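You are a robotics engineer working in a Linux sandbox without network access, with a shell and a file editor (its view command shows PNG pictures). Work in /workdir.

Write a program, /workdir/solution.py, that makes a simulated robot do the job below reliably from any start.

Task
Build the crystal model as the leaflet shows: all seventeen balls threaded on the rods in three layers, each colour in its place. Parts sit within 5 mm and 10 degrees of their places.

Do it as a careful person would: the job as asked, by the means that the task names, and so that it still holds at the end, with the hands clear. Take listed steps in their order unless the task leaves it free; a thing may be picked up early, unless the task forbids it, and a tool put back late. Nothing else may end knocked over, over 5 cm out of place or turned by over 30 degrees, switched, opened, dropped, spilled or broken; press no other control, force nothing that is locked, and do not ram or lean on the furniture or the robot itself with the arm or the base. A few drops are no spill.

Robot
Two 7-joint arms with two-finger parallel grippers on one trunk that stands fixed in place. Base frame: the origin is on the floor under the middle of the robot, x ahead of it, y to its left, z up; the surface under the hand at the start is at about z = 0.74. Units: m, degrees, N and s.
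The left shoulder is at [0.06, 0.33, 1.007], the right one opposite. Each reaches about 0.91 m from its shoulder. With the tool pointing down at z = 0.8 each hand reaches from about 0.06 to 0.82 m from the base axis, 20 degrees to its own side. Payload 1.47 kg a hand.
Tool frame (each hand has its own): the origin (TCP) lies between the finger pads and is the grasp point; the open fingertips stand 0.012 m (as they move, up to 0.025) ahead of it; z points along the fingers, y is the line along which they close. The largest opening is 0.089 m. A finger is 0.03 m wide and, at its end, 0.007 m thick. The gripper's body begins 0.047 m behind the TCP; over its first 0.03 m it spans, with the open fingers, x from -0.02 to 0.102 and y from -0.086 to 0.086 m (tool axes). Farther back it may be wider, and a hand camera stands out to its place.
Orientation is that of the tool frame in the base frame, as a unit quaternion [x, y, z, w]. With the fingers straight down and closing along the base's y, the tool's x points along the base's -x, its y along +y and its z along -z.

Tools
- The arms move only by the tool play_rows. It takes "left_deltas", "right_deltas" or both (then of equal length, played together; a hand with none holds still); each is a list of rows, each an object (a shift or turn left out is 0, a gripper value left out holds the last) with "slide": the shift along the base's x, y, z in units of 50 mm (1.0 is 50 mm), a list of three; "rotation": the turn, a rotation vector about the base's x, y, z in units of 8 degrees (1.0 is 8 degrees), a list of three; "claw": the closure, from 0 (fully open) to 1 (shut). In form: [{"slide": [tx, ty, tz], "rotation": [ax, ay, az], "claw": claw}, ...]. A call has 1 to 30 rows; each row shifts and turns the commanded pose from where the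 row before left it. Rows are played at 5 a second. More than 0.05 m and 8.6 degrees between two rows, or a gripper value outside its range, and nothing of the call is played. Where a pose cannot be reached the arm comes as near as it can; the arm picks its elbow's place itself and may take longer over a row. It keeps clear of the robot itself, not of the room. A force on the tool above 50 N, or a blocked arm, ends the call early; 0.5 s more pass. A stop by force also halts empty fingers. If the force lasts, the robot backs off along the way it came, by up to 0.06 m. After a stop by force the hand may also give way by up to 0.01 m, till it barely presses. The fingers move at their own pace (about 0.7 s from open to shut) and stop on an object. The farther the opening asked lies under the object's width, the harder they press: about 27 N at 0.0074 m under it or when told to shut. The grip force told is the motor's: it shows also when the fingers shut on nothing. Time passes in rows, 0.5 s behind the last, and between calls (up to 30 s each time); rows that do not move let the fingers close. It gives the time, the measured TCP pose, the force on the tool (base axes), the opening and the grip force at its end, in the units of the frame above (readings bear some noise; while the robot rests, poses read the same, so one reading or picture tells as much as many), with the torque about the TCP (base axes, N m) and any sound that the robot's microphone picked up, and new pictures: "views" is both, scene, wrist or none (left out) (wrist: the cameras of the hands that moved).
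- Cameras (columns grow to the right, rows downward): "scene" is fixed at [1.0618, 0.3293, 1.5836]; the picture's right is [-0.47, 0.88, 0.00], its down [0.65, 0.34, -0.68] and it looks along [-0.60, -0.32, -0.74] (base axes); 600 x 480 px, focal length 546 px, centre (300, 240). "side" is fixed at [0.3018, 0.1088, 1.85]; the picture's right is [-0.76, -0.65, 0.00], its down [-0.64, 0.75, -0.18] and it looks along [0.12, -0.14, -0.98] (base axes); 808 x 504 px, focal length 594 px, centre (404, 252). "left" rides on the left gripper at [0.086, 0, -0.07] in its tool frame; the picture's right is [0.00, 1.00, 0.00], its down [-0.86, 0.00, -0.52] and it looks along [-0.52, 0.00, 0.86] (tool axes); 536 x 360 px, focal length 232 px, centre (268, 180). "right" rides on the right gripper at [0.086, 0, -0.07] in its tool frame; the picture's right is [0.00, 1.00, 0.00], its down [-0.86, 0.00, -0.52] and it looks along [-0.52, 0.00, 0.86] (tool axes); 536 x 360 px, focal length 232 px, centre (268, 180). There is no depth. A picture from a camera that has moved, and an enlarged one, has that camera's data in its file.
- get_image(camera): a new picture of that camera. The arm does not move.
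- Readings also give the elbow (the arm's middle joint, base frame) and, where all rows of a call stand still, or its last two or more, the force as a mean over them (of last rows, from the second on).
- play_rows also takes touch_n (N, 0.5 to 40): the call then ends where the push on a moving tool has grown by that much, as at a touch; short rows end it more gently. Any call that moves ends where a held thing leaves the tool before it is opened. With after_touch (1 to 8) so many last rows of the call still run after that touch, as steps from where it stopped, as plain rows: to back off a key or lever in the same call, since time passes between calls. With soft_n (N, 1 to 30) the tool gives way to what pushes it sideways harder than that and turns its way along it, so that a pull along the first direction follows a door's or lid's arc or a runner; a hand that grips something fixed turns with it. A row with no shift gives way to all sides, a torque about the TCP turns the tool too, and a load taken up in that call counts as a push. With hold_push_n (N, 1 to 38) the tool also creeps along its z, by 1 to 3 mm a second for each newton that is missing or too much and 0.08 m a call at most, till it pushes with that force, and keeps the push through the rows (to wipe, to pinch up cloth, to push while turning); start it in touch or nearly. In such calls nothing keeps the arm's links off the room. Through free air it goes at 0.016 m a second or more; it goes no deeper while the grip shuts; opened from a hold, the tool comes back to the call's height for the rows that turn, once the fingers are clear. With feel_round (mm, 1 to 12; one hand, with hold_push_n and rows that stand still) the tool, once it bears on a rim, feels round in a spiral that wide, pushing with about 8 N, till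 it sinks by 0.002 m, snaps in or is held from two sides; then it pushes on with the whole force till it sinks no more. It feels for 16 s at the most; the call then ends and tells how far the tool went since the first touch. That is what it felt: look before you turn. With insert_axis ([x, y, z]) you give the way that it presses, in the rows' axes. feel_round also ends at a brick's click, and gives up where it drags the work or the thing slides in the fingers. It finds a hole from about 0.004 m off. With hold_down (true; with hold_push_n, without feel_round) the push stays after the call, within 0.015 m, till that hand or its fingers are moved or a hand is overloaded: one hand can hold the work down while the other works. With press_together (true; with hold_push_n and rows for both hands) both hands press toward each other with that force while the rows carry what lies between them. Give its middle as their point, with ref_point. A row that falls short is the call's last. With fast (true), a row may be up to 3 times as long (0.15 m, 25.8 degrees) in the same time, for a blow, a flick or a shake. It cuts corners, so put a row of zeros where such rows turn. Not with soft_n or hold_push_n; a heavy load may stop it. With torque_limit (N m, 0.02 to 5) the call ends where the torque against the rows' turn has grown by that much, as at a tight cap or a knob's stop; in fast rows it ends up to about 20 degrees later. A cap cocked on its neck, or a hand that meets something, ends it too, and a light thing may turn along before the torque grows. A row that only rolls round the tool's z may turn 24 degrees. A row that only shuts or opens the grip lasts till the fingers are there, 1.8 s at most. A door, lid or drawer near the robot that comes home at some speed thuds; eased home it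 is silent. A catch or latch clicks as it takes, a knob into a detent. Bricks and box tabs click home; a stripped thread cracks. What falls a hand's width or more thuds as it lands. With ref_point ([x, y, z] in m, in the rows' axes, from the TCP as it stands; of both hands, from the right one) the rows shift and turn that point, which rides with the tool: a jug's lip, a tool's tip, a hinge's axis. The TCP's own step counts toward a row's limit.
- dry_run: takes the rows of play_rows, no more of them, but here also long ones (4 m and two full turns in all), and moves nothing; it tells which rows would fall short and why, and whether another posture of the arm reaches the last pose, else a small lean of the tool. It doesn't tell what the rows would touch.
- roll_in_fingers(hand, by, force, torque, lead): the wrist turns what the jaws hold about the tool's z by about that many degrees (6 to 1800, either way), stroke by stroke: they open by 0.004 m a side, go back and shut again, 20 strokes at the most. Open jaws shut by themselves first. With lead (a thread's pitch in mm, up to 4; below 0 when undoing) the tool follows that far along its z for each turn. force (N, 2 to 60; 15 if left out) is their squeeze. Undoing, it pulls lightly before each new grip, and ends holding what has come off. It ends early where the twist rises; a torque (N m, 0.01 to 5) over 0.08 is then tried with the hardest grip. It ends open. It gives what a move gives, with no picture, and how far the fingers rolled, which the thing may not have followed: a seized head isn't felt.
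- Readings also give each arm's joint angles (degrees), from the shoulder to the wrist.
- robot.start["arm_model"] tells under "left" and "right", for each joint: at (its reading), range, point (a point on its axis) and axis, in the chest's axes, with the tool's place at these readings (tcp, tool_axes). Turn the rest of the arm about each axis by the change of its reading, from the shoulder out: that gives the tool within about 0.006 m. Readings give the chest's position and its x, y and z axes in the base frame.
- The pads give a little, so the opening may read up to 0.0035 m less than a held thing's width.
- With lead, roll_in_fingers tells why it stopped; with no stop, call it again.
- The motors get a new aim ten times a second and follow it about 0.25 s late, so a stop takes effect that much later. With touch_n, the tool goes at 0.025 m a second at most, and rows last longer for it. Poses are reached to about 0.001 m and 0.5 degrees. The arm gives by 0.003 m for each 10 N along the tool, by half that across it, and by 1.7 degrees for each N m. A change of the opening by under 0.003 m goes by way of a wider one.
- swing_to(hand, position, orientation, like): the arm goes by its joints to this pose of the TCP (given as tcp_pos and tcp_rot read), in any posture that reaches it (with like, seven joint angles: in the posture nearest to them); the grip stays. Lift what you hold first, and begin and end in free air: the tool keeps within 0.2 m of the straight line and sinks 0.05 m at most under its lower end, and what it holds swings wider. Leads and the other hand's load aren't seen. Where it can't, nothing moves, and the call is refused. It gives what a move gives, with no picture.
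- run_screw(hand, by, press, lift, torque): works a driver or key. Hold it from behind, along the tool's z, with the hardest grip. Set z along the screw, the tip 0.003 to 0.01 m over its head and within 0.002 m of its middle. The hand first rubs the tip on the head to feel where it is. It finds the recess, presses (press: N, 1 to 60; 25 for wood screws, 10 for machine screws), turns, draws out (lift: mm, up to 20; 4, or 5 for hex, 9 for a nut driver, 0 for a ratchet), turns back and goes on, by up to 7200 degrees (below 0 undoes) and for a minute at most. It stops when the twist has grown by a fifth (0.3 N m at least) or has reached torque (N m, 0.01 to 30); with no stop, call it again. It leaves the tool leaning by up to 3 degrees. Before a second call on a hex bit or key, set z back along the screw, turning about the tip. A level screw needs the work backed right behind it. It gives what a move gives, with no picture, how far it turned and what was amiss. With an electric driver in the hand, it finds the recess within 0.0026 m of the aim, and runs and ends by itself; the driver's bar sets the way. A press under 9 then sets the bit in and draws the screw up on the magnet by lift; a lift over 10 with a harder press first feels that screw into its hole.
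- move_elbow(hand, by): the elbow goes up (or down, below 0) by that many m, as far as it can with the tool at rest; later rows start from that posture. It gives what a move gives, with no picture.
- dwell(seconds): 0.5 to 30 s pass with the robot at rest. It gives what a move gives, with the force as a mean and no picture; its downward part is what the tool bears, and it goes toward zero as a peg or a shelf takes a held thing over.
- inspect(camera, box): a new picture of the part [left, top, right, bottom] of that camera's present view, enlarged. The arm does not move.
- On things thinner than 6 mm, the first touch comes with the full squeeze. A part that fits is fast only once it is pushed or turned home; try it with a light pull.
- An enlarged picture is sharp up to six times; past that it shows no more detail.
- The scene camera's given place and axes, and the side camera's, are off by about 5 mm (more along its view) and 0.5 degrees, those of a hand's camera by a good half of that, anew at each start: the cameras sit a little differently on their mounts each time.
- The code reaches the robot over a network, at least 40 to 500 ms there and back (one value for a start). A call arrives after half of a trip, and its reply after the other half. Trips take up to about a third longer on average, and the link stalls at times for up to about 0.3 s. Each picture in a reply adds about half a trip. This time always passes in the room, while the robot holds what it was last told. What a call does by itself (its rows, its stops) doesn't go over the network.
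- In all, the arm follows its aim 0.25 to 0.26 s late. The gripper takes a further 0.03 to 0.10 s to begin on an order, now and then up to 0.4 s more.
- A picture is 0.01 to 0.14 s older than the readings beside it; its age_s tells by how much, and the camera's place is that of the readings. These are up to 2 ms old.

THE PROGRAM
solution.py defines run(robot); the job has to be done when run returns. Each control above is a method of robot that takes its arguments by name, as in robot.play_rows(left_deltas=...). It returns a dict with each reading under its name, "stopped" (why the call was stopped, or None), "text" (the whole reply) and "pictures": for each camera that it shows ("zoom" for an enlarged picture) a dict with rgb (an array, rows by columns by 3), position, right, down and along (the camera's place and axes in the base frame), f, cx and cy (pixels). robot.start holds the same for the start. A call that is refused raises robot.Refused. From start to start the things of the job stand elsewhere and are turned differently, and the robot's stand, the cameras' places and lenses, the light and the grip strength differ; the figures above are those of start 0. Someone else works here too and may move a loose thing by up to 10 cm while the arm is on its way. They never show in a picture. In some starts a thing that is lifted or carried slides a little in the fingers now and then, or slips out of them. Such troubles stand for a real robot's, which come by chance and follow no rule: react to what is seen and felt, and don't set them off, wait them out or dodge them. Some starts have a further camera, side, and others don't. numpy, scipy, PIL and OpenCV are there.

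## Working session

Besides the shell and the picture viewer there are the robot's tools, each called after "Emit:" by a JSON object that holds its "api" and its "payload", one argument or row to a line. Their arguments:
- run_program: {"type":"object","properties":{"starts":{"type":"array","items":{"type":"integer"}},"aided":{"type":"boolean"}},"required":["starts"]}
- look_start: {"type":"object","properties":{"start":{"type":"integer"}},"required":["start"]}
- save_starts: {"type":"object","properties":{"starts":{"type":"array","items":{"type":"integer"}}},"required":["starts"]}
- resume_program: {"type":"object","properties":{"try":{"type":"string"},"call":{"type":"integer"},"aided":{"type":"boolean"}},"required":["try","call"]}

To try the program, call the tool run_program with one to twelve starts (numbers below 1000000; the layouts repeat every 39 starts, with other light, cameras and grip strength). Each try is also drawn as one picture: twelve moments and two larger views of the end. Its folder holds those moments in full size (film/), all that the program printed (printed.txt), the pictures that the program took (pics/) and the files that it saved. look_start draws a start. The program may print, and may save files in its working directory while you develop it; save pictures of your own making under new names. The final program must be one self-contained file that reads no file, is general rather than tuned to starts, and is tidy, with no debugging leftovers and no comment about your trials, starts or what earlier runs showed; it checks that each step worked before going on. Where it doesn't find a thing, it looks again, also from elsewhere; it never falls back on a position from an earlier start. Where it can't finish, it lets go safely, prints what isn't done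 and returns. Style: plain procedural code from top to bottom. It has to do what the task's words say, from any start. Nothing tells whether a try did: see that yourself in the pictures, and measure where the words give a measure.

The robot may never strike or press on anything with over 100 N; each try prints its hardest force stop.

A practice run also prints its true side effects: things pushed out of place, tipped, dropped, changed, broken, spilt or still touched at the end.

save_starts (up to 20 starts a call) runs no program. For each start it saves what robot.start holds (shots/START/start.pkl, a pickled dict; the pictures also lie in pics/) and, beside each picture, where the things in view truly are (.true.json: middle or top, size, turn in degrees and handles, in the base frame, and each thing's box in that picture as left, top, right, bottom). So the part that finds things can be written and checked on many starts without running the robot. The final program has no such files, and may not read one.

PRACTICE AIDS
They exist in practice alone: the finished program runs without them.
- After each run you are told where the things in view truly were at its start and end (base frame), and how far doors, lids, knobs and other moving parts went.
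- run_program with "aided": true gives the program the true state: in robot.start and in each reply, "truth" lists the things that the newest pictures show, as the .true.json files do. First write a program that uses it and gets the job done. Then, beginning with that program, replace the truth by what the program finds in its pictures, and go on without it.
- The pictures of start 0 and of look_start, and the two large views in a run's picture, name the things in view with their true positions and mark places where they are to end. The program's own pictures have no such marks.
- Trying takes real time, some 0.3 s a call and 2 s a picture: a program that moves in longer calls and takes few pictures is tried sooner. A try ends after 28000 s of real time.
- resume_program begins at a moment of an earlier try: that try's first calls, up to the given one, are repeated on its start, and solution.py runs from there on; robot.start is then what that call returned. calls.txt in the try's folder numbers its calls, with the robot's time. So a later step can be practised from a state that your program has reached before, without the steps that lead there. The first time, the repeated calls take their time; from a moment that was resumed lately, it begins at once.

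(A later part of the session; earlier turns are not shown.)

Emit:
{"api": "run_program", "payload": {
  "starts": [164,172,160,212,213,214,216,217,218,221,222,223]
}}

```text
start 164: the program ran to its end; ended at 544 s after 383 calls; force stops 0; side effects: none; picture: runs/013_start164/film.png
truly, at the start (base frame, m): blue ball middle [0.54, -0.115, 0.767], turned -113.0 degrees; blue ball middle [0.526, 0.442, 0.759], turned -86.0 degrees; blue ball middle [0.61, -0.269, 0.767], turned -155.0 degrees; blue ball middle [0.566, 0.252, 0.767], turned -147.0 degrees; blue ball middle [0.468, 0.179, 0.767], turned -163.0 degrees; blue ball middle [0.385, -0.252, 0.759], turned -164.0 degrees; blue ball middle [0.693, 0.142, 0.767], turned 21.0 degrees; orange ball middle [0.634, -0.111, 0.767], turned -61.0 degrees; orange ball middle [0.831, 0.273, 0.76], turned -10.0 degrees; orange ball middle [0.325, 0.174, 0.759], turned -96.0 degrees; blue ball middle [0.683, -0.178, 0.767], turned 67.0 degrees; blue ball middle [0.398, -0.125, 0.76], turned -47.0 degrees; blue ball middle [0.606, -0.188, 0.767], turned 104.0 degrees; blue ball middle [0.697, 0.237, 0.767], turned -170.0 degrees; blue ball middle [0.421, -0.006, 0.759], turned 1.0 degrees; blue ball middle [0.314, 0.267, 0.759], turned -82.0 degrees
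truly, at the end (base frame, m): blue ball middle [0.616, 0.041, 0.783], turned -89.0 degrees; blue ball middle [0.616, 0.04, 0.846], turned -35.0 degrees; blue ball middle [0.58, -0.021, 0.846], turned -145.0 degrees; blue ball middle [0.616, 0.0, 0.846], turned 168.0 degrees; blue ball middle [0.616, 0.0, 0.783], turned -172.0 degrees; blue ball middle [0.545, 0.041, 0.846], turned -97.0 degrees; blue ball middle [0.58, 0.02, 0.783], turned 8.0 degrees; orange ball middle [0.592, 0.04, 0.815], turned -102.0 degrees; orange ball middle [0.556, 0.02, 0.815], turned -52.0 degrees; orange ball middle [0.592, -0.001, 0.815], turned -92.0 degrees; blue ball middle [0.544, 0.04, 0.783], turned 123.0 degrees; blue ball middle [0.58, 0.061, 0.846], turned -48.0 degrees; blue ball middle [0.58, 0.061, 0.783], turned 104.0 degrees; blue ball middle [0.545, -0.001, 0.783], turned -149.0 degrees; blue ball middle [0.58, -0.021, 0.783], turned 80.0 degrees; blue ball middle [0.58, 0.02, 0.846], turned -66.0 degrees
{'=== step': 21, 'threaded True': 17, 'threaded False': 2, 'put down': 2, 'look False': 2, 'SEARCH': 0, 'left the tool': 0, 'STOP': 3, 'FAILED': 2, 'seated False': 0, 'DROPPED': 0} t 543.9

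start 172: the program ran to its end; ended at 545 s after 408 calls; force stops 0; side effects: none; picture: runs/013_start172/film.png
truly, at the start (base frame, m): blue ball middle [0.593, -0.328, 0.767], turned 66.0 degrees; blue ball middle [0.544, 0.339, 0.76], turned 14.0 degrees; blue ball middle [0.776, -0.298, 0.759], turned -166.0 degrees; blue ball middle [0.587, 0.218, 0.767], turned -114.0 degrees; blue ball middle [0.447, 0.244, 0.759], turned -146.0 degrees; blue ball middle [0.748, -0.07, 0.767], turned 159.0 degrees; blue ball middle [0.732, 0.096, 0.767], turned 100.0 degrees; orange ball middle [0.451, -0.197, 0.759], turned -90.0 degrees; orange ball middle [0.732, 0.478, 0.76], turned 141.0 degrees; orange ball middle [0.742, 0.212, 0.767], turned 106.0 degrees; blue ball middle [0.525, -0.338, 0.767], turned 19.0 degrees; blue ball middle [0.481, 0.004, 0.759], turned 73.0 degrees; blue ball middle [0.772, -0.223, 0.76], turned 159.0 degrees; blue ball middle [0.776, 0.272, 0.759], turned 4.0 degrees; blue ball middle [0.469, 0.162, 0.759], turned 48.0 degrees; blue ball middle [0.63, 0.105, 0.767], turned -90.0 degrees
truly, at the end (base frame, m): blue ball middle [0.666, -0.009, 0.846], turned 55.0 degrees; blue ball middle [0.595, -0.009, 0.846], turned 62.0 degrees; blue ball middle [0.63, -0.03, 0.846], turned -146.0 degrees; blue ball middle [0.594, -0.05, 0.783], turned -74.0 degrees; blue ball middle [0.666, -0.05, 0.846], turned -123.0 degrees; blue ball middle [0.63, -0.03, 0.783], turned 129.0 degrees; blue ball middle [0.665, -0.05, 0.783], turned 76.0 degrees; orange ball middle [0.606, -0.03, 0.815], turned -96.0 degrees; orange ball middle [0.642, -0.05, 0.815], turned -145.0 degrees; orange ball middle [0.642, -0.009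, 0.815], turned 98.0 degrees; blue ball middle [0.595, -0.009, 0.783], turned 34.0 degrees; blue ball middle [0.63, -0.071, 0.783], turned 79.0 degrees; blue ball middle [0.63, 0.011, 0.783], turned 119.0 degrees; blue ball middle [0.63, -0.071, 0.846], turned 10.0 degrees; blue ball middle [0.63, 0.011, 0.846], turned 39.0 degrees; blue ball middle [0.666, -0.009, 0.783], turned -112.0 degrees
{'=== step': 21, 'threaded True': 17, 'threaded False': 3, 'put down': 3, 'look False': 1, 'SEARCH': 0, 'left the tool': 0, 'STOP': 3, 'FAILED': 3, 'seated False': 0, 'DROPPED': 0} t 545.0

start 160: the program ran to its end; ended at 539 s after 407 calls; force stops 0; side effects: none; picture: runs/013_start160/film.png
truly, at the start (base frame, m): blue ball middle [0.792, -0.004, 0.76], turned 104.0 degrees; blue ball middle [0.81, 0.219, 0.76], turned -150.0 degrees; blue ball middle [0.467, -0.013, 0.759], turned -55.0 degrees; blue ball middle [0.422, 0.18, 0.759], turned -79.0 degrees; blue ball middle [0.541, 0.129, 0.767], turned -165.0 degrees; blue ball middle [0.584, -0.245, 0.767], turned 113.0 degrees; blue ball middle [0.703, 0.341, 0.759], turned -33.0 degrees; orange ball middle [0.385, -0.292, 0.759], turned 47.0 degrees; orange ball middle [0.683, 0.187, 0.767], turned 88.0 degrees; orange ball middle [0.444, 0.249, 0.759], turned -83.0 degrees; blue ball middle [0.68, -0.17, 0.767], turned 77.0 degrees; blue ball middle [0.468, -0.11, 0.759], turned 160.0 degrees; blue ball middle [0.721, -0.334, 0.767], turned -61.0 degrees; blue ball middle [0.579, 0.261, 0.767], turned -51.0 degrees; blue ball middle [0.469, 0.076, 0.759], turned 22.0 degrees; blue ball middle [0.63, 0.105, 0.767], turned -90.0 degrees
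truly, at the end (base frame, m): blue ball middle [0.595, -0.009, 0.846], turned 147.0 degrees; blue ball middle [0.666, -0.05, 0.846], turned -129.0 degrees; blue ball middle [0.63, 0.011, 0.783], turned -128.0 degrees; blue ball middle [0.595, -0.051, 0.783], turned -37.0 degrees; blue ball middle [0.666, -0.01, 0.846], turned -168.0 degrees; blue ball middle [0.666, -0.05, 0.783], turned 36.0 degrees; blue ball middle [0.63, -0.071, 0.846], turned 10.0 degrees; orange ball middle [0.606, -0.03, 0.815], turned 34.0 degrees; orange ball middle [0.642, -0.01, 0.815], turned 78.0 degrees; orange ball middle [0.642, -0.051, 0.815], turned -123.0 degrees; blue ball middle [0.666, -0.01, 0.783], turned 76.0 degrees; blue ball middle [0.594, -0.009, 0.783], turned -146.0 degrees; blue ball middle [0.63, -0.03, 0.846], turned -55.0 degrees; blue ball middle [0.63, 0.011, 0.846], turned -158.0 degrees; blue ball middle [0.63, -0.071, 0.783], turned 102.0 degrees; blue ball middle [0.63, -0.03, 0.783], turned -106.0 degrees
{'=== step': 21, 'threaded True': 17, 'threaded False': 0, 'put down': 3, 'look False': 1, 'SEARCH': 0, 'left the tool': 0, 'STOP': 5, 'FAILED': 0, 'seated False': 0, 'DROPPED': 0} t 538.8

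start 212: the program ran to its end; ended at 475 s after 386 calls; force stops 0; side effects: none; picture: runs/013_start212/film.png
truly, at the start (base frame, m): blue ball middle [0.426, -0.021, 0.759], turned -171.0 degrees; blue ball middle [0.442, 0.221, 0.759], turned -50.0 degrees; blue ball middle [0.747, -0.088, 0.767], turned -152.0 degrees; blue ball middle [0.739, 0.007, 0.767], turned -166.0 degrees; blue ball middle [0.467, 0.141, 0.759], turned -101.0 degrees; blue ball middle [0.641, -0.261, 0.767], turned -49.0 degrees; blue ball middle [0.735, 0.083, 0.767], turned 88.0 degrees; orange ball middle [0.443, -0.194, 0.759], turned -54.0 degrees; orange ball middle [0.561, 0.292, 0.767], turned 124.0 degrees; orange ball middle [0.667, 0.16, 0.767], turned 85.0 degrees; blue ball middle [0.44, -0.29, 0.759], turned 110.0 degrees; blue ball middle [0.471, 0.052, 0.759], turned 177.0 degrees; blue ball middle [0.716, -0.336, 0.767], turned -75.0 degrees; blue ball middle [0.837, 0.229, 0.759], turned -96.0 degrees; blue ball middle [0.559, 0.204, 0.767], turned 31.0 degrees; blue ball middle [0.749, -0.157, 0.767], turned -6.0 degrees
truly, at the end (base frame, m): blue ball middle [0.594, -0.009, 0.783], turned -129.0 degrees; blue ball middle [0.63, -0.071, 0.846], turned -86.0 degrees; blue ball middle [0.63, -0.03, 0.783], turned 174.0 degrees; blue ball middle [0.595, -0.009, 0.846], turned -160.0 degrees; blue ball middle [0.594, -0.05, 0.783], turned -79.0 degrees; blue ball middle [0.63, 0.012, 0.783], turned -58.0 degrees; blue ball middle [0.666, -0.009, 0.783], turned 83.0 degrees; orange ball middle [0.606, -0.03, 0.815], turned -56.0 degrees; orange ball middle [0.642, -0.05, 0.815], turned 60.0 degrees; orange ball middle [0.642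, -0.009, 0.815], turned 102.0 degrees; blue ball middle [0.63, -0.03, 0.846], turned 112.0 degrees; blue ball middle [0.63, -0.071, 0.783], turned -127.0 degrees; blue ball middle [0.666, -0.009, 0.846], turned -100.0 degrees; blue ball middle [0.63, 0.012, 0.846], turned -121.0 degrees; blue ball middle [0.666, -0.05, 0.846], turned 48.0 degrees; blue ball middle [0.666, -0.05, 0.783], turned 11.0 degrees
{'=== step': 19, 'threaded True': 17, 'threaded False': 0, 'put down': 0, 'look False': 2, 'SEARCH': 0, 'left the tool': 0, 'STOP': 4, 'FAILED': 0, 'seated False': 0, 'DROPPED': 0} t 474.5

start 213: the program ran to its end; ended at 677 s after 385 calls; force stops 0; side effects: none; picture: runs/013_start213/film.png
truly, at the start (base frame, m): blue ball middle [0.414, -0.282, 0.759], turned 44.0 degrees; blue ball middle [0.694, 0.041, 0.767], turned -56.0 degrees; blue ball middle [0.555, 0.143, 0.767], turned -105.0 degrees; blue ball middle [0.717, 0.209, 0.759], turned -97.0 degrees; blue ball middle [0.337, 0.173, 0.759], turned 94.0 degrees; blue ball middle [0.496, -0.364, 0.759], turned 143.0 degrees; blue ball middle [0.424, 0.096, 0.759], turned 26.0 degrees; orange ball middle [0.412, -0.116, 0.759], turned -2.0 degrees; orange ball middle [0.382, 0.308, 0.76], turned 95.0 degrees; orange ball middle [0.343, 0.325, 0.759], turned 58.0 degrees; blue ball middle [0.679, -0.273, 0.767], turned 146.0 degrees; blue ball middle [0.347, -0.123, 0.759], turned -128.0 degrees; blue ball middle [0.522, -0.268, 0.767], turned 4.0 degrees; blue ball middle [0.571, 0.376, 0.759], turned -83.0 degrees; blue ball middle [0.739, 0.13, 0.76], turned 95.0 degrees; blue ball middle [0.427, -0.051, 0.759], turned 82.0 degrees
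truly, at the end (base frame, m): blue ball middle [0.616, 0.0, 0.846], turned 52.0 degrees; blue ball middle [0.616, 0.04, 0.783], turned -66.0 degrees; blue ball middle [0.58, -0.021, 0.847], turned -98.0 degrees; blue ball middle [0.545, -0.001, 0.783], turned 51.0 degrees; blue ball middle [0.58, 0.061, 0.846], turned 86.0 degrees; blue ball middle [0.58, -0.021, 0.783], turned -57.0 degrees; orange ball middle [0.556, 0.02, 0.815], turned 18.0 degrees; orange ball middle [0.592, 0.041, 0.815], turned 13.0 degrees; orange ball middle [0.592, -0.001, 0.815], turned 59.0 degrees; blue ball middle [0.616, 0.041, 0.846], turned 163.0 degrees; blue ball middle [0.58, 0.02, 0.846], turned -113.0 degrees; blue ball middle [0.544, 0.041, 0.783], turned 10.0 degrees; blue ball middle [0.615, 0.0, 0.783], turned 8.0 degrees; blue ball middle [0.544, 0.041, 0.846], turned 17.0 degrees; blue ball middle [0.58, 0.061, 0.783], turned 30.0 degrees; white ball middle [0.544, -0.001, 0.846], turned -156.0 degrees
{'=== step': 21, 'threaded True': 17, 'threaded False': 2, 'put down': 3, 'look False': 1, 'SEARCH': 0, 'left the tool': 0, 'STOP': 3, 'FAILED': 2, 'seated False': 0, 'DROPPED': 0} t 677.1

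start 214: the program ran to its end; ended at 472 s after 338 calls; force stops 0; side effects: none; picture: runs/013_start214/film.png
truly, at the start (base frame, m): blue ball middle [0.522, -0.235, 0.767], turned 77.0 degrees; blue ball middle [0.572, 0.444, 0.759], turned -8.0 degrees; blue ball middle [0.728, -0.111, 0.767], turned 119.0 degrees; blue ball middle [0.631, 0.312, 0.767], turned -126.0 degrees; blue ball middle [0.467, 0.437, 0.759], turned 63.0 degrees; blue ball middle [0.788, -0.041, 0.76], turned -57.0 degrees; blue ball middle [0.536, 0.327, 0.767], turned -137.0 degrees; orange ball middle [0.749, 0.122, 0.767], turned 18.0 degrees; orange ball middle [0.727, 0.303, 0.767], turned 121.0 degrees; orange ball middle [0.777, 0.384, 0.759], turned -33.0 degrees; blue ball middle [0.445, -0.114, 0.759], turned 50.0 degrees; blue ball middle [0.662, -0.134, 0.767], turned 162.0 degrees; blue ball middle [0.744, 0.031, 0.767], turned 6.0 degrees; blue ball middle [0.426, 0.241, 0.759], turned -112.0 degrees; blue ball middle [0.568, 0.224, 0.767], turned 92.0 degrees; blue ball middle [0.662, 0.456, 0.759], turned -152.0 degrees
truly, at the end (base frame, m): blue ball middle [0.594, 0.091, 0.846], turned 61.0 degrees; blue ball middle [0.63, 0.07, 0.846], turned -1.0 degrees; blue ball middle [0.63, 0.111, 0.783], turned 56.0 degrees; blue ball middle [0.63, 0.029, 0.783], turned -6.0 degrees; blue ball middle [0.63, 0.111, 0.846], turned -8.0 degrees; blue ball middle [0.666, 0.05, 0.846], turned 168.0 degrees; blue ball middle [0.595, 0.049, 0.783], turned -86.0 degrees; orange ball middle [0.642, 0.091, 0.815], turned -58.0 degrees; orange ball middle [0.642, 0.05, 0.815], turned 124.0 degrees; orange ball middle [0.606, 0.07, 0.815],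 turned -71.0 degrees; blue ball middle [0.63, 0.029, 0.846], turned 122.0 degrees; blue ball middle [0.63, 0.07, 0.783], turned -168.0 degrees; blue ball middle [0.665, 0.091, 0.783], turned -11.0 degrees; blue ball middle [0.595, 0.091, 0.783], turned 146.0 degrees; blue ball middle [0.665, 0.049, 0.783], turned 73.0 degrees; blue ball middle [0.666, 0.09, 0.846], turned -100.0 degrees
{'=== step': 19, 'threaded True': 17, 'threaded False': 1, 'put down': 1, 'look False': 1, 'SEARCH': 0, 'left the tool': 0, 'STOP': 2, 'FAILED': 1, 'seated False': 0, 'DROPPED': 0} t 471.8

start 216: the program ran to its end; ended at 512 s after 386 calls; force stops 0; side effects: none; picture: runs/013_start216/film.png
truly, at the start (base frame, m): blue ball middle [0.376, -0.307, 0.759], turned 164.0 degrees; blue ball middle [0.698, 0.102, 0.767], turned -149.0 degrees; blue ball middle [0.73, -0.032, 0.76], turned -92.0 degrees; blue ball middle [0.331, 0.246, 0.759], turned 149.0 degrees; blue ball middle [0.728, 0.289, 0.759], turned -137.0 degrees; blue ball middle [0.558, -0.223, 0.767], turned 88.0 degrees; blue ball middle [0.428, 0.137, 0.759], turned 38.0 degrees; orange ball middle [0.534, -0.43, 0.759], turned -36.0 degrees; orange ball middle [0.672, 0.359, 0.759], turned 103.0 degrees; orange ball middle [0.438, 0.241, 0.759], turned 170.0 degrees; blue ball middle [0.375, -0.091, 0.759], turned -110.0 degrees; blue ball middle [0.479, -0.268, 0.767], turned 130.0 degrees; blue ball middle [0.735, -0.227, 0.76], turned -48.0 degrees; blue ball middle [0.533, 0.241, 0.767], turned 119.0 degrees; blue ball middle [0.628, 0.209, 0.767], turned 33.0 degrees; blue ball middle [0.413, -0.186, 0.759], turned 6.0 degrees
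truly, at the end (base frame, m): blue ball middle [0.58, -0.071, 0.783], turned -87.0 degrees; blue ball middle [0.616, -0.01, 0.783], turned -137.0 degrees; blue ball middle [0.58, 0.011, 0.846], turned 32.0 degrees; blue ball middle [0.544, -0.009, 0.783], turned 33.0 degrees; blue ball middle [0.616, -0.05, 0.846], turned -139.0 degrees; blue ball middle [0.616, -0.05, 0.783], turned 89.0 degrees; orange ball middle [0.556, -0.03, 0.815], turned -34.0 degrees; orange ball middle [0.592, -0.05, 0.815], turned 98.0 degrees; orange ball middle [0.592, -0.009, 0.815], turned 169.0 degrees; blue ball middle [0.58, -0.03, 0.783], turned -114.0 degrees; blue ball middle [0.544, -0.009, 0.846], turned 38.0 degrees; blue ball middle [0.58, -0.071, 0.846], turned 53.0 degrees; blue ball middle [0.58, -0.03, 0.846], turned 142.0 degrees; blue ball middle [0.616, -0.009, 0.846], turned 35.0 degrees; blue ball middle [0.58, 0.011, 0.783], turned -55.0 degrees; white ball middle [0.544, -0.051, 0.846], turned 145.0 degrees
{'=== step': 21, 'threaded True': 17, 'threaded False': 3, 'put down': 3, 'look False': 1, 'SEARCH': 0, 'left the tool': 0, 'STOP': 3, 'FAILED': 3, 'seated False': 0, 'DROPPED': 0} t 511.8

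start 217: the program ran to its end; ended at 510 s after 318 calls; force stops 0; side effects: none; picture: runs/013_start217/film.png
truly, at the start (base frame, m): blue ball middle [0.422, -0.021, 0.759], turned 78.0 degrees; blue ball middle [0.488, 0.046, 0.767], turned -87.0 degrees; blue ball middle [0.424, -0.115, 0.759], turned -108.0 degrees; blue ball middle [0.688, 0.201, 0.759], turned 92.0 degrees; blue ball middle [0.569, 0.187, 0.759], turned -121.0 degrees; blue ball middle [0.574, -0.429, 0.767], turned -177.0 degrees; blue ball middle [0.544, 0.043, 0.767], turned 1.0 degrees; orange ball middle [0.644, -0.557, 0.759], turned -44.0 degrees; orange ball middle [0.386, 0.058, 0.759], turned -26.0 degrees; orange ball middle [0.72, 0.0, 0.759], turned 81.0 degrees; blue ball middle [0.493, -0.481, 0.767], turned -57.0 degrees; blue ball middle [0.538, -0.32, 0.767], turned -36.0 degrees; blue ball middle [0.403, -0.276, 0.759], turned -117.0 degrees; blue ball middle [0.719, -0.172, 0.759], turned 116.0 degrees; blue ball middle [0.636, 0.085, 0.767], turned -136.0 degrees; blue ball middle [0.747, 0.132, 0.759], turned 78.0 degrees
truly, at the end (base frame, m): blue ball middle [0.544, -0.2, 0.783], turned 57.0 degrees; blue ball middle [0.58, -0.18, 0.846], turned 16.0 degrees; blue ball middle [0.616, -0.2, 0.783], turned -97.0 degrees; blue ball middle [0.544, -0.159, 0.846], turned 131.0 degrees; blue ball middle [0.58, -0.139, 0.846], turned -117.0 degrees; blue ball middle [0.544, -0.16, 0.783], turned -148.0 degrees; blue ball middle [0.58, -0.221, 0.783], turned 80.0 degrees; orange ball middle [0.592, -0.2, 0.815], turned -45.0 degrees; orange ball middle [0.556, -0.18, 0.815], turned -87.0 degrees; orange ball middle [0.592, -0.159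, 0.815], turned 118.0 degrees; blue ball middle [0.58, -0.221, 0.846], turned -18.0 degrees; blue ball middle [0.616, -0.159, 0.783], turned -29.0 degrees; blue ball middle [0.58, -0.139, 0.783], turned 178.0 degrees; blue ball middle [0.58, -0.18, 0.783], turned 130.0 degrees; blue ball middle [0.616, -0.159, 0.846], turned -152.0 degrees; blue ball middle [0.616, -0.2, 0.846], turned 42.0 degrees
{'=== step': 17, 'threaded True': 17, 'threaded False': 0, 'put down': 0, 'look False': 0, 'SEARCH': 0, 'left the tool': 0, 'STOP': 0, 'FAILED': 0, 'seated False': 0, 'DROPPED': 0} t 509.5

start 218: the program ran to its end; ended at 640 s after 384 calls; force stops 0; side effects: none; picture: runs/013_start218/film.png
truly, at the start (base frame, m): blue ball middle [0.744, -0.058, 0.76], turned 112.0 degrees; blue ball middle [0.425, 0.033, 0.759], turned 44.0 degrees; blue ball middle [0.583, -0.428, 0.759], turned -130.0 degrees; blue ball middle [0.334, 0.105, 0.759], turned 115.0 degrees; blue ball middle [0.747, 0.01, 0.759], turned 93.0 degrees; blue ball middle [0.515, -0.385, 0.759], turned -88.0 degrees; blue ball middle [0.696, -0.134, 0.767], turned -85.0 degrees; orange ball middle [0.538, -0.272, 0.767], turned -118.0 degrees; orange ball middle [0.734, 0.408, 0.76], turned 138.0 degrees; orange ball middle [0.693, 0.18, 0.767], turned 28.0 degrees; blue ball middle [0.406, -0.324, 0.759], turned 178.0 degrees; blue ball middle [0.417, -0.036, 0.759], turned 9.0 degrees; blue ball middle [0.65, -0.263, 0.767], turned 35.0 degrees; blue ball middle [0.588, 0.2, 0.767], turned 133.0 degrees; blue ball middle [0.4, -0.188, 0.759], turned 117.0 degrees; blue ball middle [0.389, 0.23, 0.759], turned 75.0 degrees
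truly, at the end (base frame, m): blue ball middle [0.545, -0.009, 0.846], turned -165.0 degrees; blue ball middle [0.615, -0.05, 0.783], turned 55.0 degrees; blue ball middle [0.58, 0.011, 0.846], turned -53.0 degrees; blue ball middle [0.616, -0.009, 0.846], turned 130.0 degrees; blue ball middle [0.58, -0.071, 0.846], turned -18.0 degrees; blue ball middle [0.545, -0.051, 0.783], turned -107.0 degrees; blue ball middle [0.58, -0.03, 0.783], turned -74.0 degrees; orange ball middle [0.592, -0.009, 0.815], turned -95.0 degrees; orange ball middle [0.556, -0.03, 0.815], turned 78.0 degrees; orange ball middle [0.592, -0.05, 0.815], turned 57.0 degrees; blue ball middle [0.545, -0.009, 0.783], turned -131.0 degrees; blue ball middle [0.616, -0.01, 0.783], turned 33.0 degrees; blue ball middle [0.58, -0.071, 0.783], turned 145.0 degrees; blue ball middle [0.58, -0.03, 0.846], turned 68.0 degrees; blue ball middle [0.58, 0.011, 0.783], turned 50.0 degrees; blue ball middle [0.616, -0.05, 0.846], turned 79.0 degrees
{'=== step': 20, 'threaded True': 17, 'threaded False': 0, 'put down': 2, 'look False': 1, 'SEARCH': 0, 'left the tool': 0, 'STOP': 6, 'FAILED': 0, 'seated False': 0, 'DROPPED': 0} t 639.5

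start 221: the program ran to its end; ended at 614 s after 388 calls; force stops 0; side effects: none; picture: runs/013_start221/film.png
truly, at the start (base frame, m): blue ball middle [0.631, 0.202, 0.767], turned -91.0 degrees; blue ball middle [0.348, 0.041, 0.759], turned -54.0 degrees; blue ball middle [0.739, -0.05, 0.759], turned -91.0 degrees; blue ball middle [0.693, 0.06, 0.767], turned -79.0 degrees; blue ball middle [0.417, 0.138, 0.759], turned -121.0 degrees; blue ball middle [0.634, -0.105, 0.767], turned -53.0 degrees; blue ball middle [0.413, 0.041, 0.759], turned 97.0 degrees; orange ball middle [0.473, -0.269, 0.767], turned 6.0 degrees; orange ball middle [0.567, 0.242, 0.767], turned -64.0 degrees; orange ball middle [0.76, 0.303, 0.759], turned 13.0 degrees; blue ball middle [0.647, -0.443, 0.759], turned 0.0 degrees; blue ball middle [0.327, -0.127, 0.759], turned 66.0 degrees; blue ball middle [0.439, -0.337, 0.759], turned 48.0 degrees; blue ball middle [0.657, 0.437, 0.759], turned -125.0 degrees; blue ball middle [0.467, 0.408, 0.759], turned 166.0 degrees; blue ball middle [0.316, 0.253, 0.759], turned 164.0 degrees
truly, at the end (base frame, m): blue ball middle [0.58, 0.061, 0.783], turned -166.0 degrees; blue ball middle [0.545, 0.041, 0.783], turned -17.0 degrees; blue ball middle [0.544, 0.041, 0.846], turned -151.0 degrees; blue ball middle [0.58, 0.02, 0.783], turned -57.0 degrees; blue ball middle [0.58, -0.021, 0.783], turned -165.0 degrees; blue ball middle [0.616, 0.041, 0.783], turned -53.0 degrees; blue ball middle [0.615, 0.0, 0.783], turned 108.0 degrees; orange ball middle [0.556, 0.02, 0.815], turned 13.0 degrees; orange ball middle [0.592, 0.041, 0.815], turned -54.0 degrees; orange ball middle [0.592, 0.0, 0.815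], turned -12.0 degrees; blue ball middle [0.58, -0.021, 0.847], turned 54.0 degrees; blue ball middle [0.58, 0.02, 0.847], turned 69.0 degrees; blue ball middle [0.616, 0.04, 0.846], turned 35.0 degrees; blue ball middle [0.58, 0.061, 0.846], turned 173.0 degrees; blue ball middle [0.616, 0.0, 0.847], turned 109.0 degrees; blue ball middle [0.544, -0.001, 0.783], turned 97.0 degrees
{'=== step': 20, 'threaded True': 17, 'threaded False': 2, 'put down': 2, 'look False': 0, 'SEARCH': 0, 'left the tool': 1, 'STOP': 4, 'FAILED': 2, 'seated False': 1, 'DROPPED': 1} t 614.2

start 222: the program ran to its end; ended at 495 s after 349 calls; force stops 0; side effects: none; picture: runs/013_start222/film.png
truly, at the start (base frame, m): blue ball middle [0.589, -0.352, 0.759], turned 84.0 degrees; blue ball middle [0.561, 0.163, 0.768], turned 174.0 degrees; blue ball middle [0.752, -0.122, 0.76], turned -112.0 degrees; blue ball middle [0.423, 0.099, 0.759], turned 86.0 degrees; blue ball middle [0.435, 0.228, 0.759], turned -23.0 degrees; blue ball middle [0.431, -0.006, 0.759], turned -42.0 degrees; blue ball middle [0.687, 0.161, 0.767], turned -116.0 degrees; orange ball middle [0.549, -0.243, 0.767], turned 144.0 degrees; orange ball middle [0.763, 0.297, 0.759], turned 160.0 degrees; orange ball middle [0.515, 0.255, 0.767], turned -157.0 degrees; blue ball middle [0.288, -0.222, 0.76], turned -47.0 degrees; blue ball middle [0.514, -0.417, 0.76], turned -27.0 degrees; blue ball middle [0.646, -0.235, 0.767], turned -117.0 degrees; blue ball middle [0.609, 0.24, 0.767], turned -64.0 degrees; blue ball middle [0.519, 0.419, 0.759], turned -110.0 degrees; blue ball middle [0.689, 0.086, 0.767], turned 174.0 degrees
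truly, at the end (base frame, m): blue ball middle [0.544, 0.041, 0.847], turned 117.0 degrees; blue ball middle [0.616, 0.041, 0.783], turned 169.0 degrees; blue ball middle [0.545, 0.0, 0.783], turned -62.0 degrees; blue ball middle [0.58, -0.021, 0.783], turned 19.0 degrees; blue ball middle [0.616, 0.041, 0.846], turned -10.0 degrees; blue ball middle [0.58, 0.061, 0.783], turned -55.0 degrees; blue ball middle [0.616, 0.0, 0.783], turned -127.0 degrees; orange ball middle [0.592, 0.041, 0.815], turned 147.0 degrees; orange ball middle [0.556, 0.02, 0.815], turned 98.0 degrees; orange ball middle [0.592, 0.0, 0.815], turned -128.0 degrees; blue ball middle [0.58, -0.021, 0.846], turned 49.0 degrees; blue ball middle [0.58, 0.061, 0.846], turned -31.0 degrees; blue ball middle [0.545, 0.041, 0.783], turned -105.0 degrees; blue ball middle [0.58, 0.02, 0.846], turned -64.0 degrees; blue ball middle [0.616, 0.0, 0.846], turned -103.0 degrees; blue ball middle [0.58, 0.02, 0.783], turned 147.0 degrees
{'=== step': 17, 'threaded True': 17, 'threaded False': 0, 'put down': 0, 'look False': 0, 'SEARCH': 0, 'left the tool': 0, 'STOP': 0, 'FAILED': 0, 'seated False': 0, 'DROPPED': 0} t 494.7

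start 223: the program ran to its end; ended at 572 s after 360 calls; force stops 0; side effects: none; picture: runs/013_start223/film.png
truly, at the start (base frame, m): blue ball middle [0.503, -0.161, 0.767], turned -172.0 degrees; blue ball middle [0.417, 0.079, 0.759], turned -139.0 degrees; blue ball middle [0.646, -0.154, 0.767], turned -150.0 degrees; blue ball middle [0.721, 0.13, 0.759], turned -83.0 degrees; blue ball middle [0.477, 0.297, 0.767], turned 28.0 degrees; blue ball middle [0.648, -0.228, 0.767], turned 108.0 degrees; blue ball middle [0.72, 0.513, 0.76], turned -3.0 degrees; orange ball middle [0.673, -0.373, 0.759], turned 101.0 degrees; orange ball middle [0.603, 0.276, 0.767], turned -52.0 degrees; orange ball middle [0.805, 0.313, 0.759], turned 65.0 degrees; blue ball middle [0.468, -0.278, 0.767], turned 126.0 degrees; blue ball middle [0.366, -0.126, 0.759], turned -43.0 degrees; blue ball middle [0.67, -0.296, 0.767], turned -63.0 degrees; blue ball middle [0.422, 0.216, 0.759], turned -117.0 degrees; blue ball middle [0.754, -0.056, 0.76], turned 123.0 degrees; blue ball middle [0.691, 0.023, 0.767], turned -172.0 degrees
truly, at the end (base frame, m): blue ball middle [0.58, 0.061, 0.783], turned -169.0 degrees; blue ball middle [0.58, -0.021, 0.783], turned -36.0 degrees; blue ball middle [0.616, 0.04, 0.783], turned -162.0 degrees; blue ball middle [0.616, 0.0, 0.783], turned -97.0 degrees; blue ball middle [0.616, 0.04, 0.846], turned 74.0 degrees; blue ball middle [0.545, 0.041, 0.783], turned 122.0 degrees; blue ball middle [0.58, -0.021, 0.846], turned 1.0 degrees; orange ball middle [0.592, 0.04, 0.815], turned 105.0 degrees; orange ball middle [0.592, -0.001, 0.815], turned -48.0 degrees; orange ball middle [0.556, 0.02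, 0.815], turned 25.0 degrees; blue ball middle [0.58, 0.061, 0.846], turned 79.0 degrees; blue ball middle [0.545, -0.001, 0.783], turned -83.0 degrees; blue ball middle [0.616, -0.001, 0.846], turned -101.0 degrees; blue ball middle [0.58, 0.02, 0.846], turned -122.0 degrees; blue ball middle [0.544, 0.041, 0.847], turned 123.0 degrees; blue ball middle [0.58, 0.02, 0.783], turned -179.0 degrees
{'=== step': 20, 'threaded True': 17, 'threaded False': 0, 'put down': 0, 'look False': 3, 'SEARCH': 0, 'left the tool': 0, 'STOP': 3, 'FAILED': 0, 'seated False': 0, 'DROPPED': 0} t 571.4
```

```bash
cd /workdir && ls runs/013_start221 runs/013_start221/film && grep -n -B14 -A22 "left the tool" runs/013_start221/log.txt | cut -c1-230
```

```text
runs/013_start221:
calls.txt
film
film.png
log.txt
pics
printed.txt
rec.pkl
solution.py

runs/013_start221/film:
00_0s.png
01_25s.png
02_66s.png
03_84s.png
04_107s.png
05_152s.png
06_190s.png
07_271s.png
08_340s.png
09_423s.png
10_557s.png
11_614s.png
248- 394.6 p78 seated True
249- 394.6 p78 === step 12 blue [0.036, -0.02] known 5
250- 394.6 p78 choose ('blue', [0.4611, 0.4002, 0.7596], [0.0, 0.0, 1.0], (0.85)) left 0.82
251- 394.6 p78     swing 1 [0.39, -0.3587, 0.94, 0.0, 0.0, 175.0] [46.0, 46.0, -23.0, 57.0, 16.0, 80.0, 23.0]
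252- 394.6 p78   plan right ([0.39, -0.3587, 0.94, -0.0, -0.0, 175.0], (0.15)) best 0.15
253- 399.9 p78   went right  at [0.3892, -0.3587, 0.94] q [24.0, -29.0, -26.0, 146.0, -14.0, 61.0, 12.0]
254- 399.9 p78   plan left ([0.4611, 0.4002, 0.8191, 0.0, 0.0, 130.0], (0.82)) best 0.82
255- 402.0 p78   went left  at [0.4602, 0.4004, 0.8184] q [58.0, 8.0, -67.0, 141.0, 11.0, 37.0, -68.0]
256- 402.0 p80   look True ('blue', [0.4664, 0.4076, 0.7596], [-0.01, 0.01, 1.0], (0.94))
257- 402.0 p80   plan left ([0.4664, 0.4076, 0.8191, 0.0, 0.0, 131.0], (-0.12)) best -0.12
258- 404.8 p80   went left  at [0.4676, 0.4067, 0.819] q [55.0, 10.0, -65.0, 140.0, 14.0, 37.0, -70.0]
259- 409.0 p80     fingers 0.028 at [0.4666, 0.4077, 0.7689] F [0.8, 0.2, 0.6]
260- 411.8 p81   in hand ('blue', [-0.1, 0.0, 9.1], [0.03, -0.01, -1.0]) was [-0.0, 0.0, 9.5] w 0.0386
261- 411.8 p81   plan left ([0.615, -0.0009, 0.9126, 1.0, -2.0, 179.0], (0.27)) best 0.27
262: 416.1 p81     STOP left stopped in row 14 (left hand): the held thing left the tool; the commanded pose is now the measured one at [0.5644, 0.1356, 0.9007, 1.0, -1.0, 163.0] aim [0.615, -0.0009, 0.9126, 1.0, -2.0, 179.0] F [-
263- 416.1 p81   went left FAILED at [0.5644, 0.1356, 0.9007] q [70.0, 27.0, -56.0, 106.0, 25.0, 59.0, -13.0]
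264- 416.1 p81 threaded False [0.1, -0.0, 0.1] [-0.2, -0.6, 0.2]
265- 416.1 p81 DROPPED left [0.5644, 0.1356, 0.9007, 1.0, -1.0, 163.0]
266- 423.3 p82   noted 5 known {'blue': 4, 'orange': 0, 'white': 1}
267- 423.3 p83   noted 5 known {'blue': 4, 'orange': 0, 'white': 2}
268- 423.3 p84   noted 3 known {'blue': 4, 'orange': 0, 'white': 2}
269- 423.3 p85   plan left ([0.5931, 0.0126, 0.9743, -8.0, -13.0, 149.0], (0.17)) best 0.17
270- 428.0 p85   went left  at [0.5931, 0.0113, 0.975] q [73.0, 26.0, -50.0, 96.0, 26.0, 54.0, -16.0]
271- 428.0 p86   plan left ([0.6197, 0.0065, 0.9766, 0.0, -0.0, 239.0], (0.36)) best 0.36
272- 432.3 p86   went left  at [0.6188, 0.0076, 0.9749] q [60.0, 49.0, -57.0, 61.0, 39.0, 88.0, 71.0]
273- 432.3 p87   plan left ([0.611, -0.0069, 0.9766, -0.0, 0.0, 59.0], (0.51)) best 0.51
274- 438.9 p87   went left  at [0.6116, -0.0074, 0.9766] q [49.0, 40.0, -29.0, 62.0, 18.0, 81.0, -98.0]
275- 438.9 p88 seated False
276- 438.9 p88 === step 12 blue [0.036, -0.02] known 6
277- 438.9 p88 choose ('blue', [0.5396, 0.1917, 0.7676], [0.0, 0.0, 1.0], (0.79)) left 0.43
278- 438.9 p88   plan left ([0.5396, 0.1917, 0.8271, 0.0, 0.0, 84.0], (0.43)) best 0.43
279- 442.1 p88   went left  at [0.5393, 0.192, 0.8283] q [55.0, 21.0, -40.0, 120.0, 20.0, 45.0, -94.0]
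280- 442.1 p90   look True ('blue', [0.54, 0.192, 0.7676], [0.2, -0.98, 0.04], (0.9))
281- 442.1 p90   plan left ([0.5397, 0.1966, 0.8307, -45.0, -3.0, 94.0], (4.32)) best 4.32
282- 445.8 p90   went left  at [0.5408, 0.1969, 0.83] q [25.0, 22.0, -28.0, 123.0, 68.0, 61.0, -135.0]
283- 445.8 p92   look True ('blue', [0.5396, 0.192, 0.7676], [0.2, -0.98, 0.04], (0.9))
284- 445.8 p92   plan left ([0.5393, 0.1966, 0.8307, -45.0, -3.0, 94.0], (2.7)) best 2.7
```

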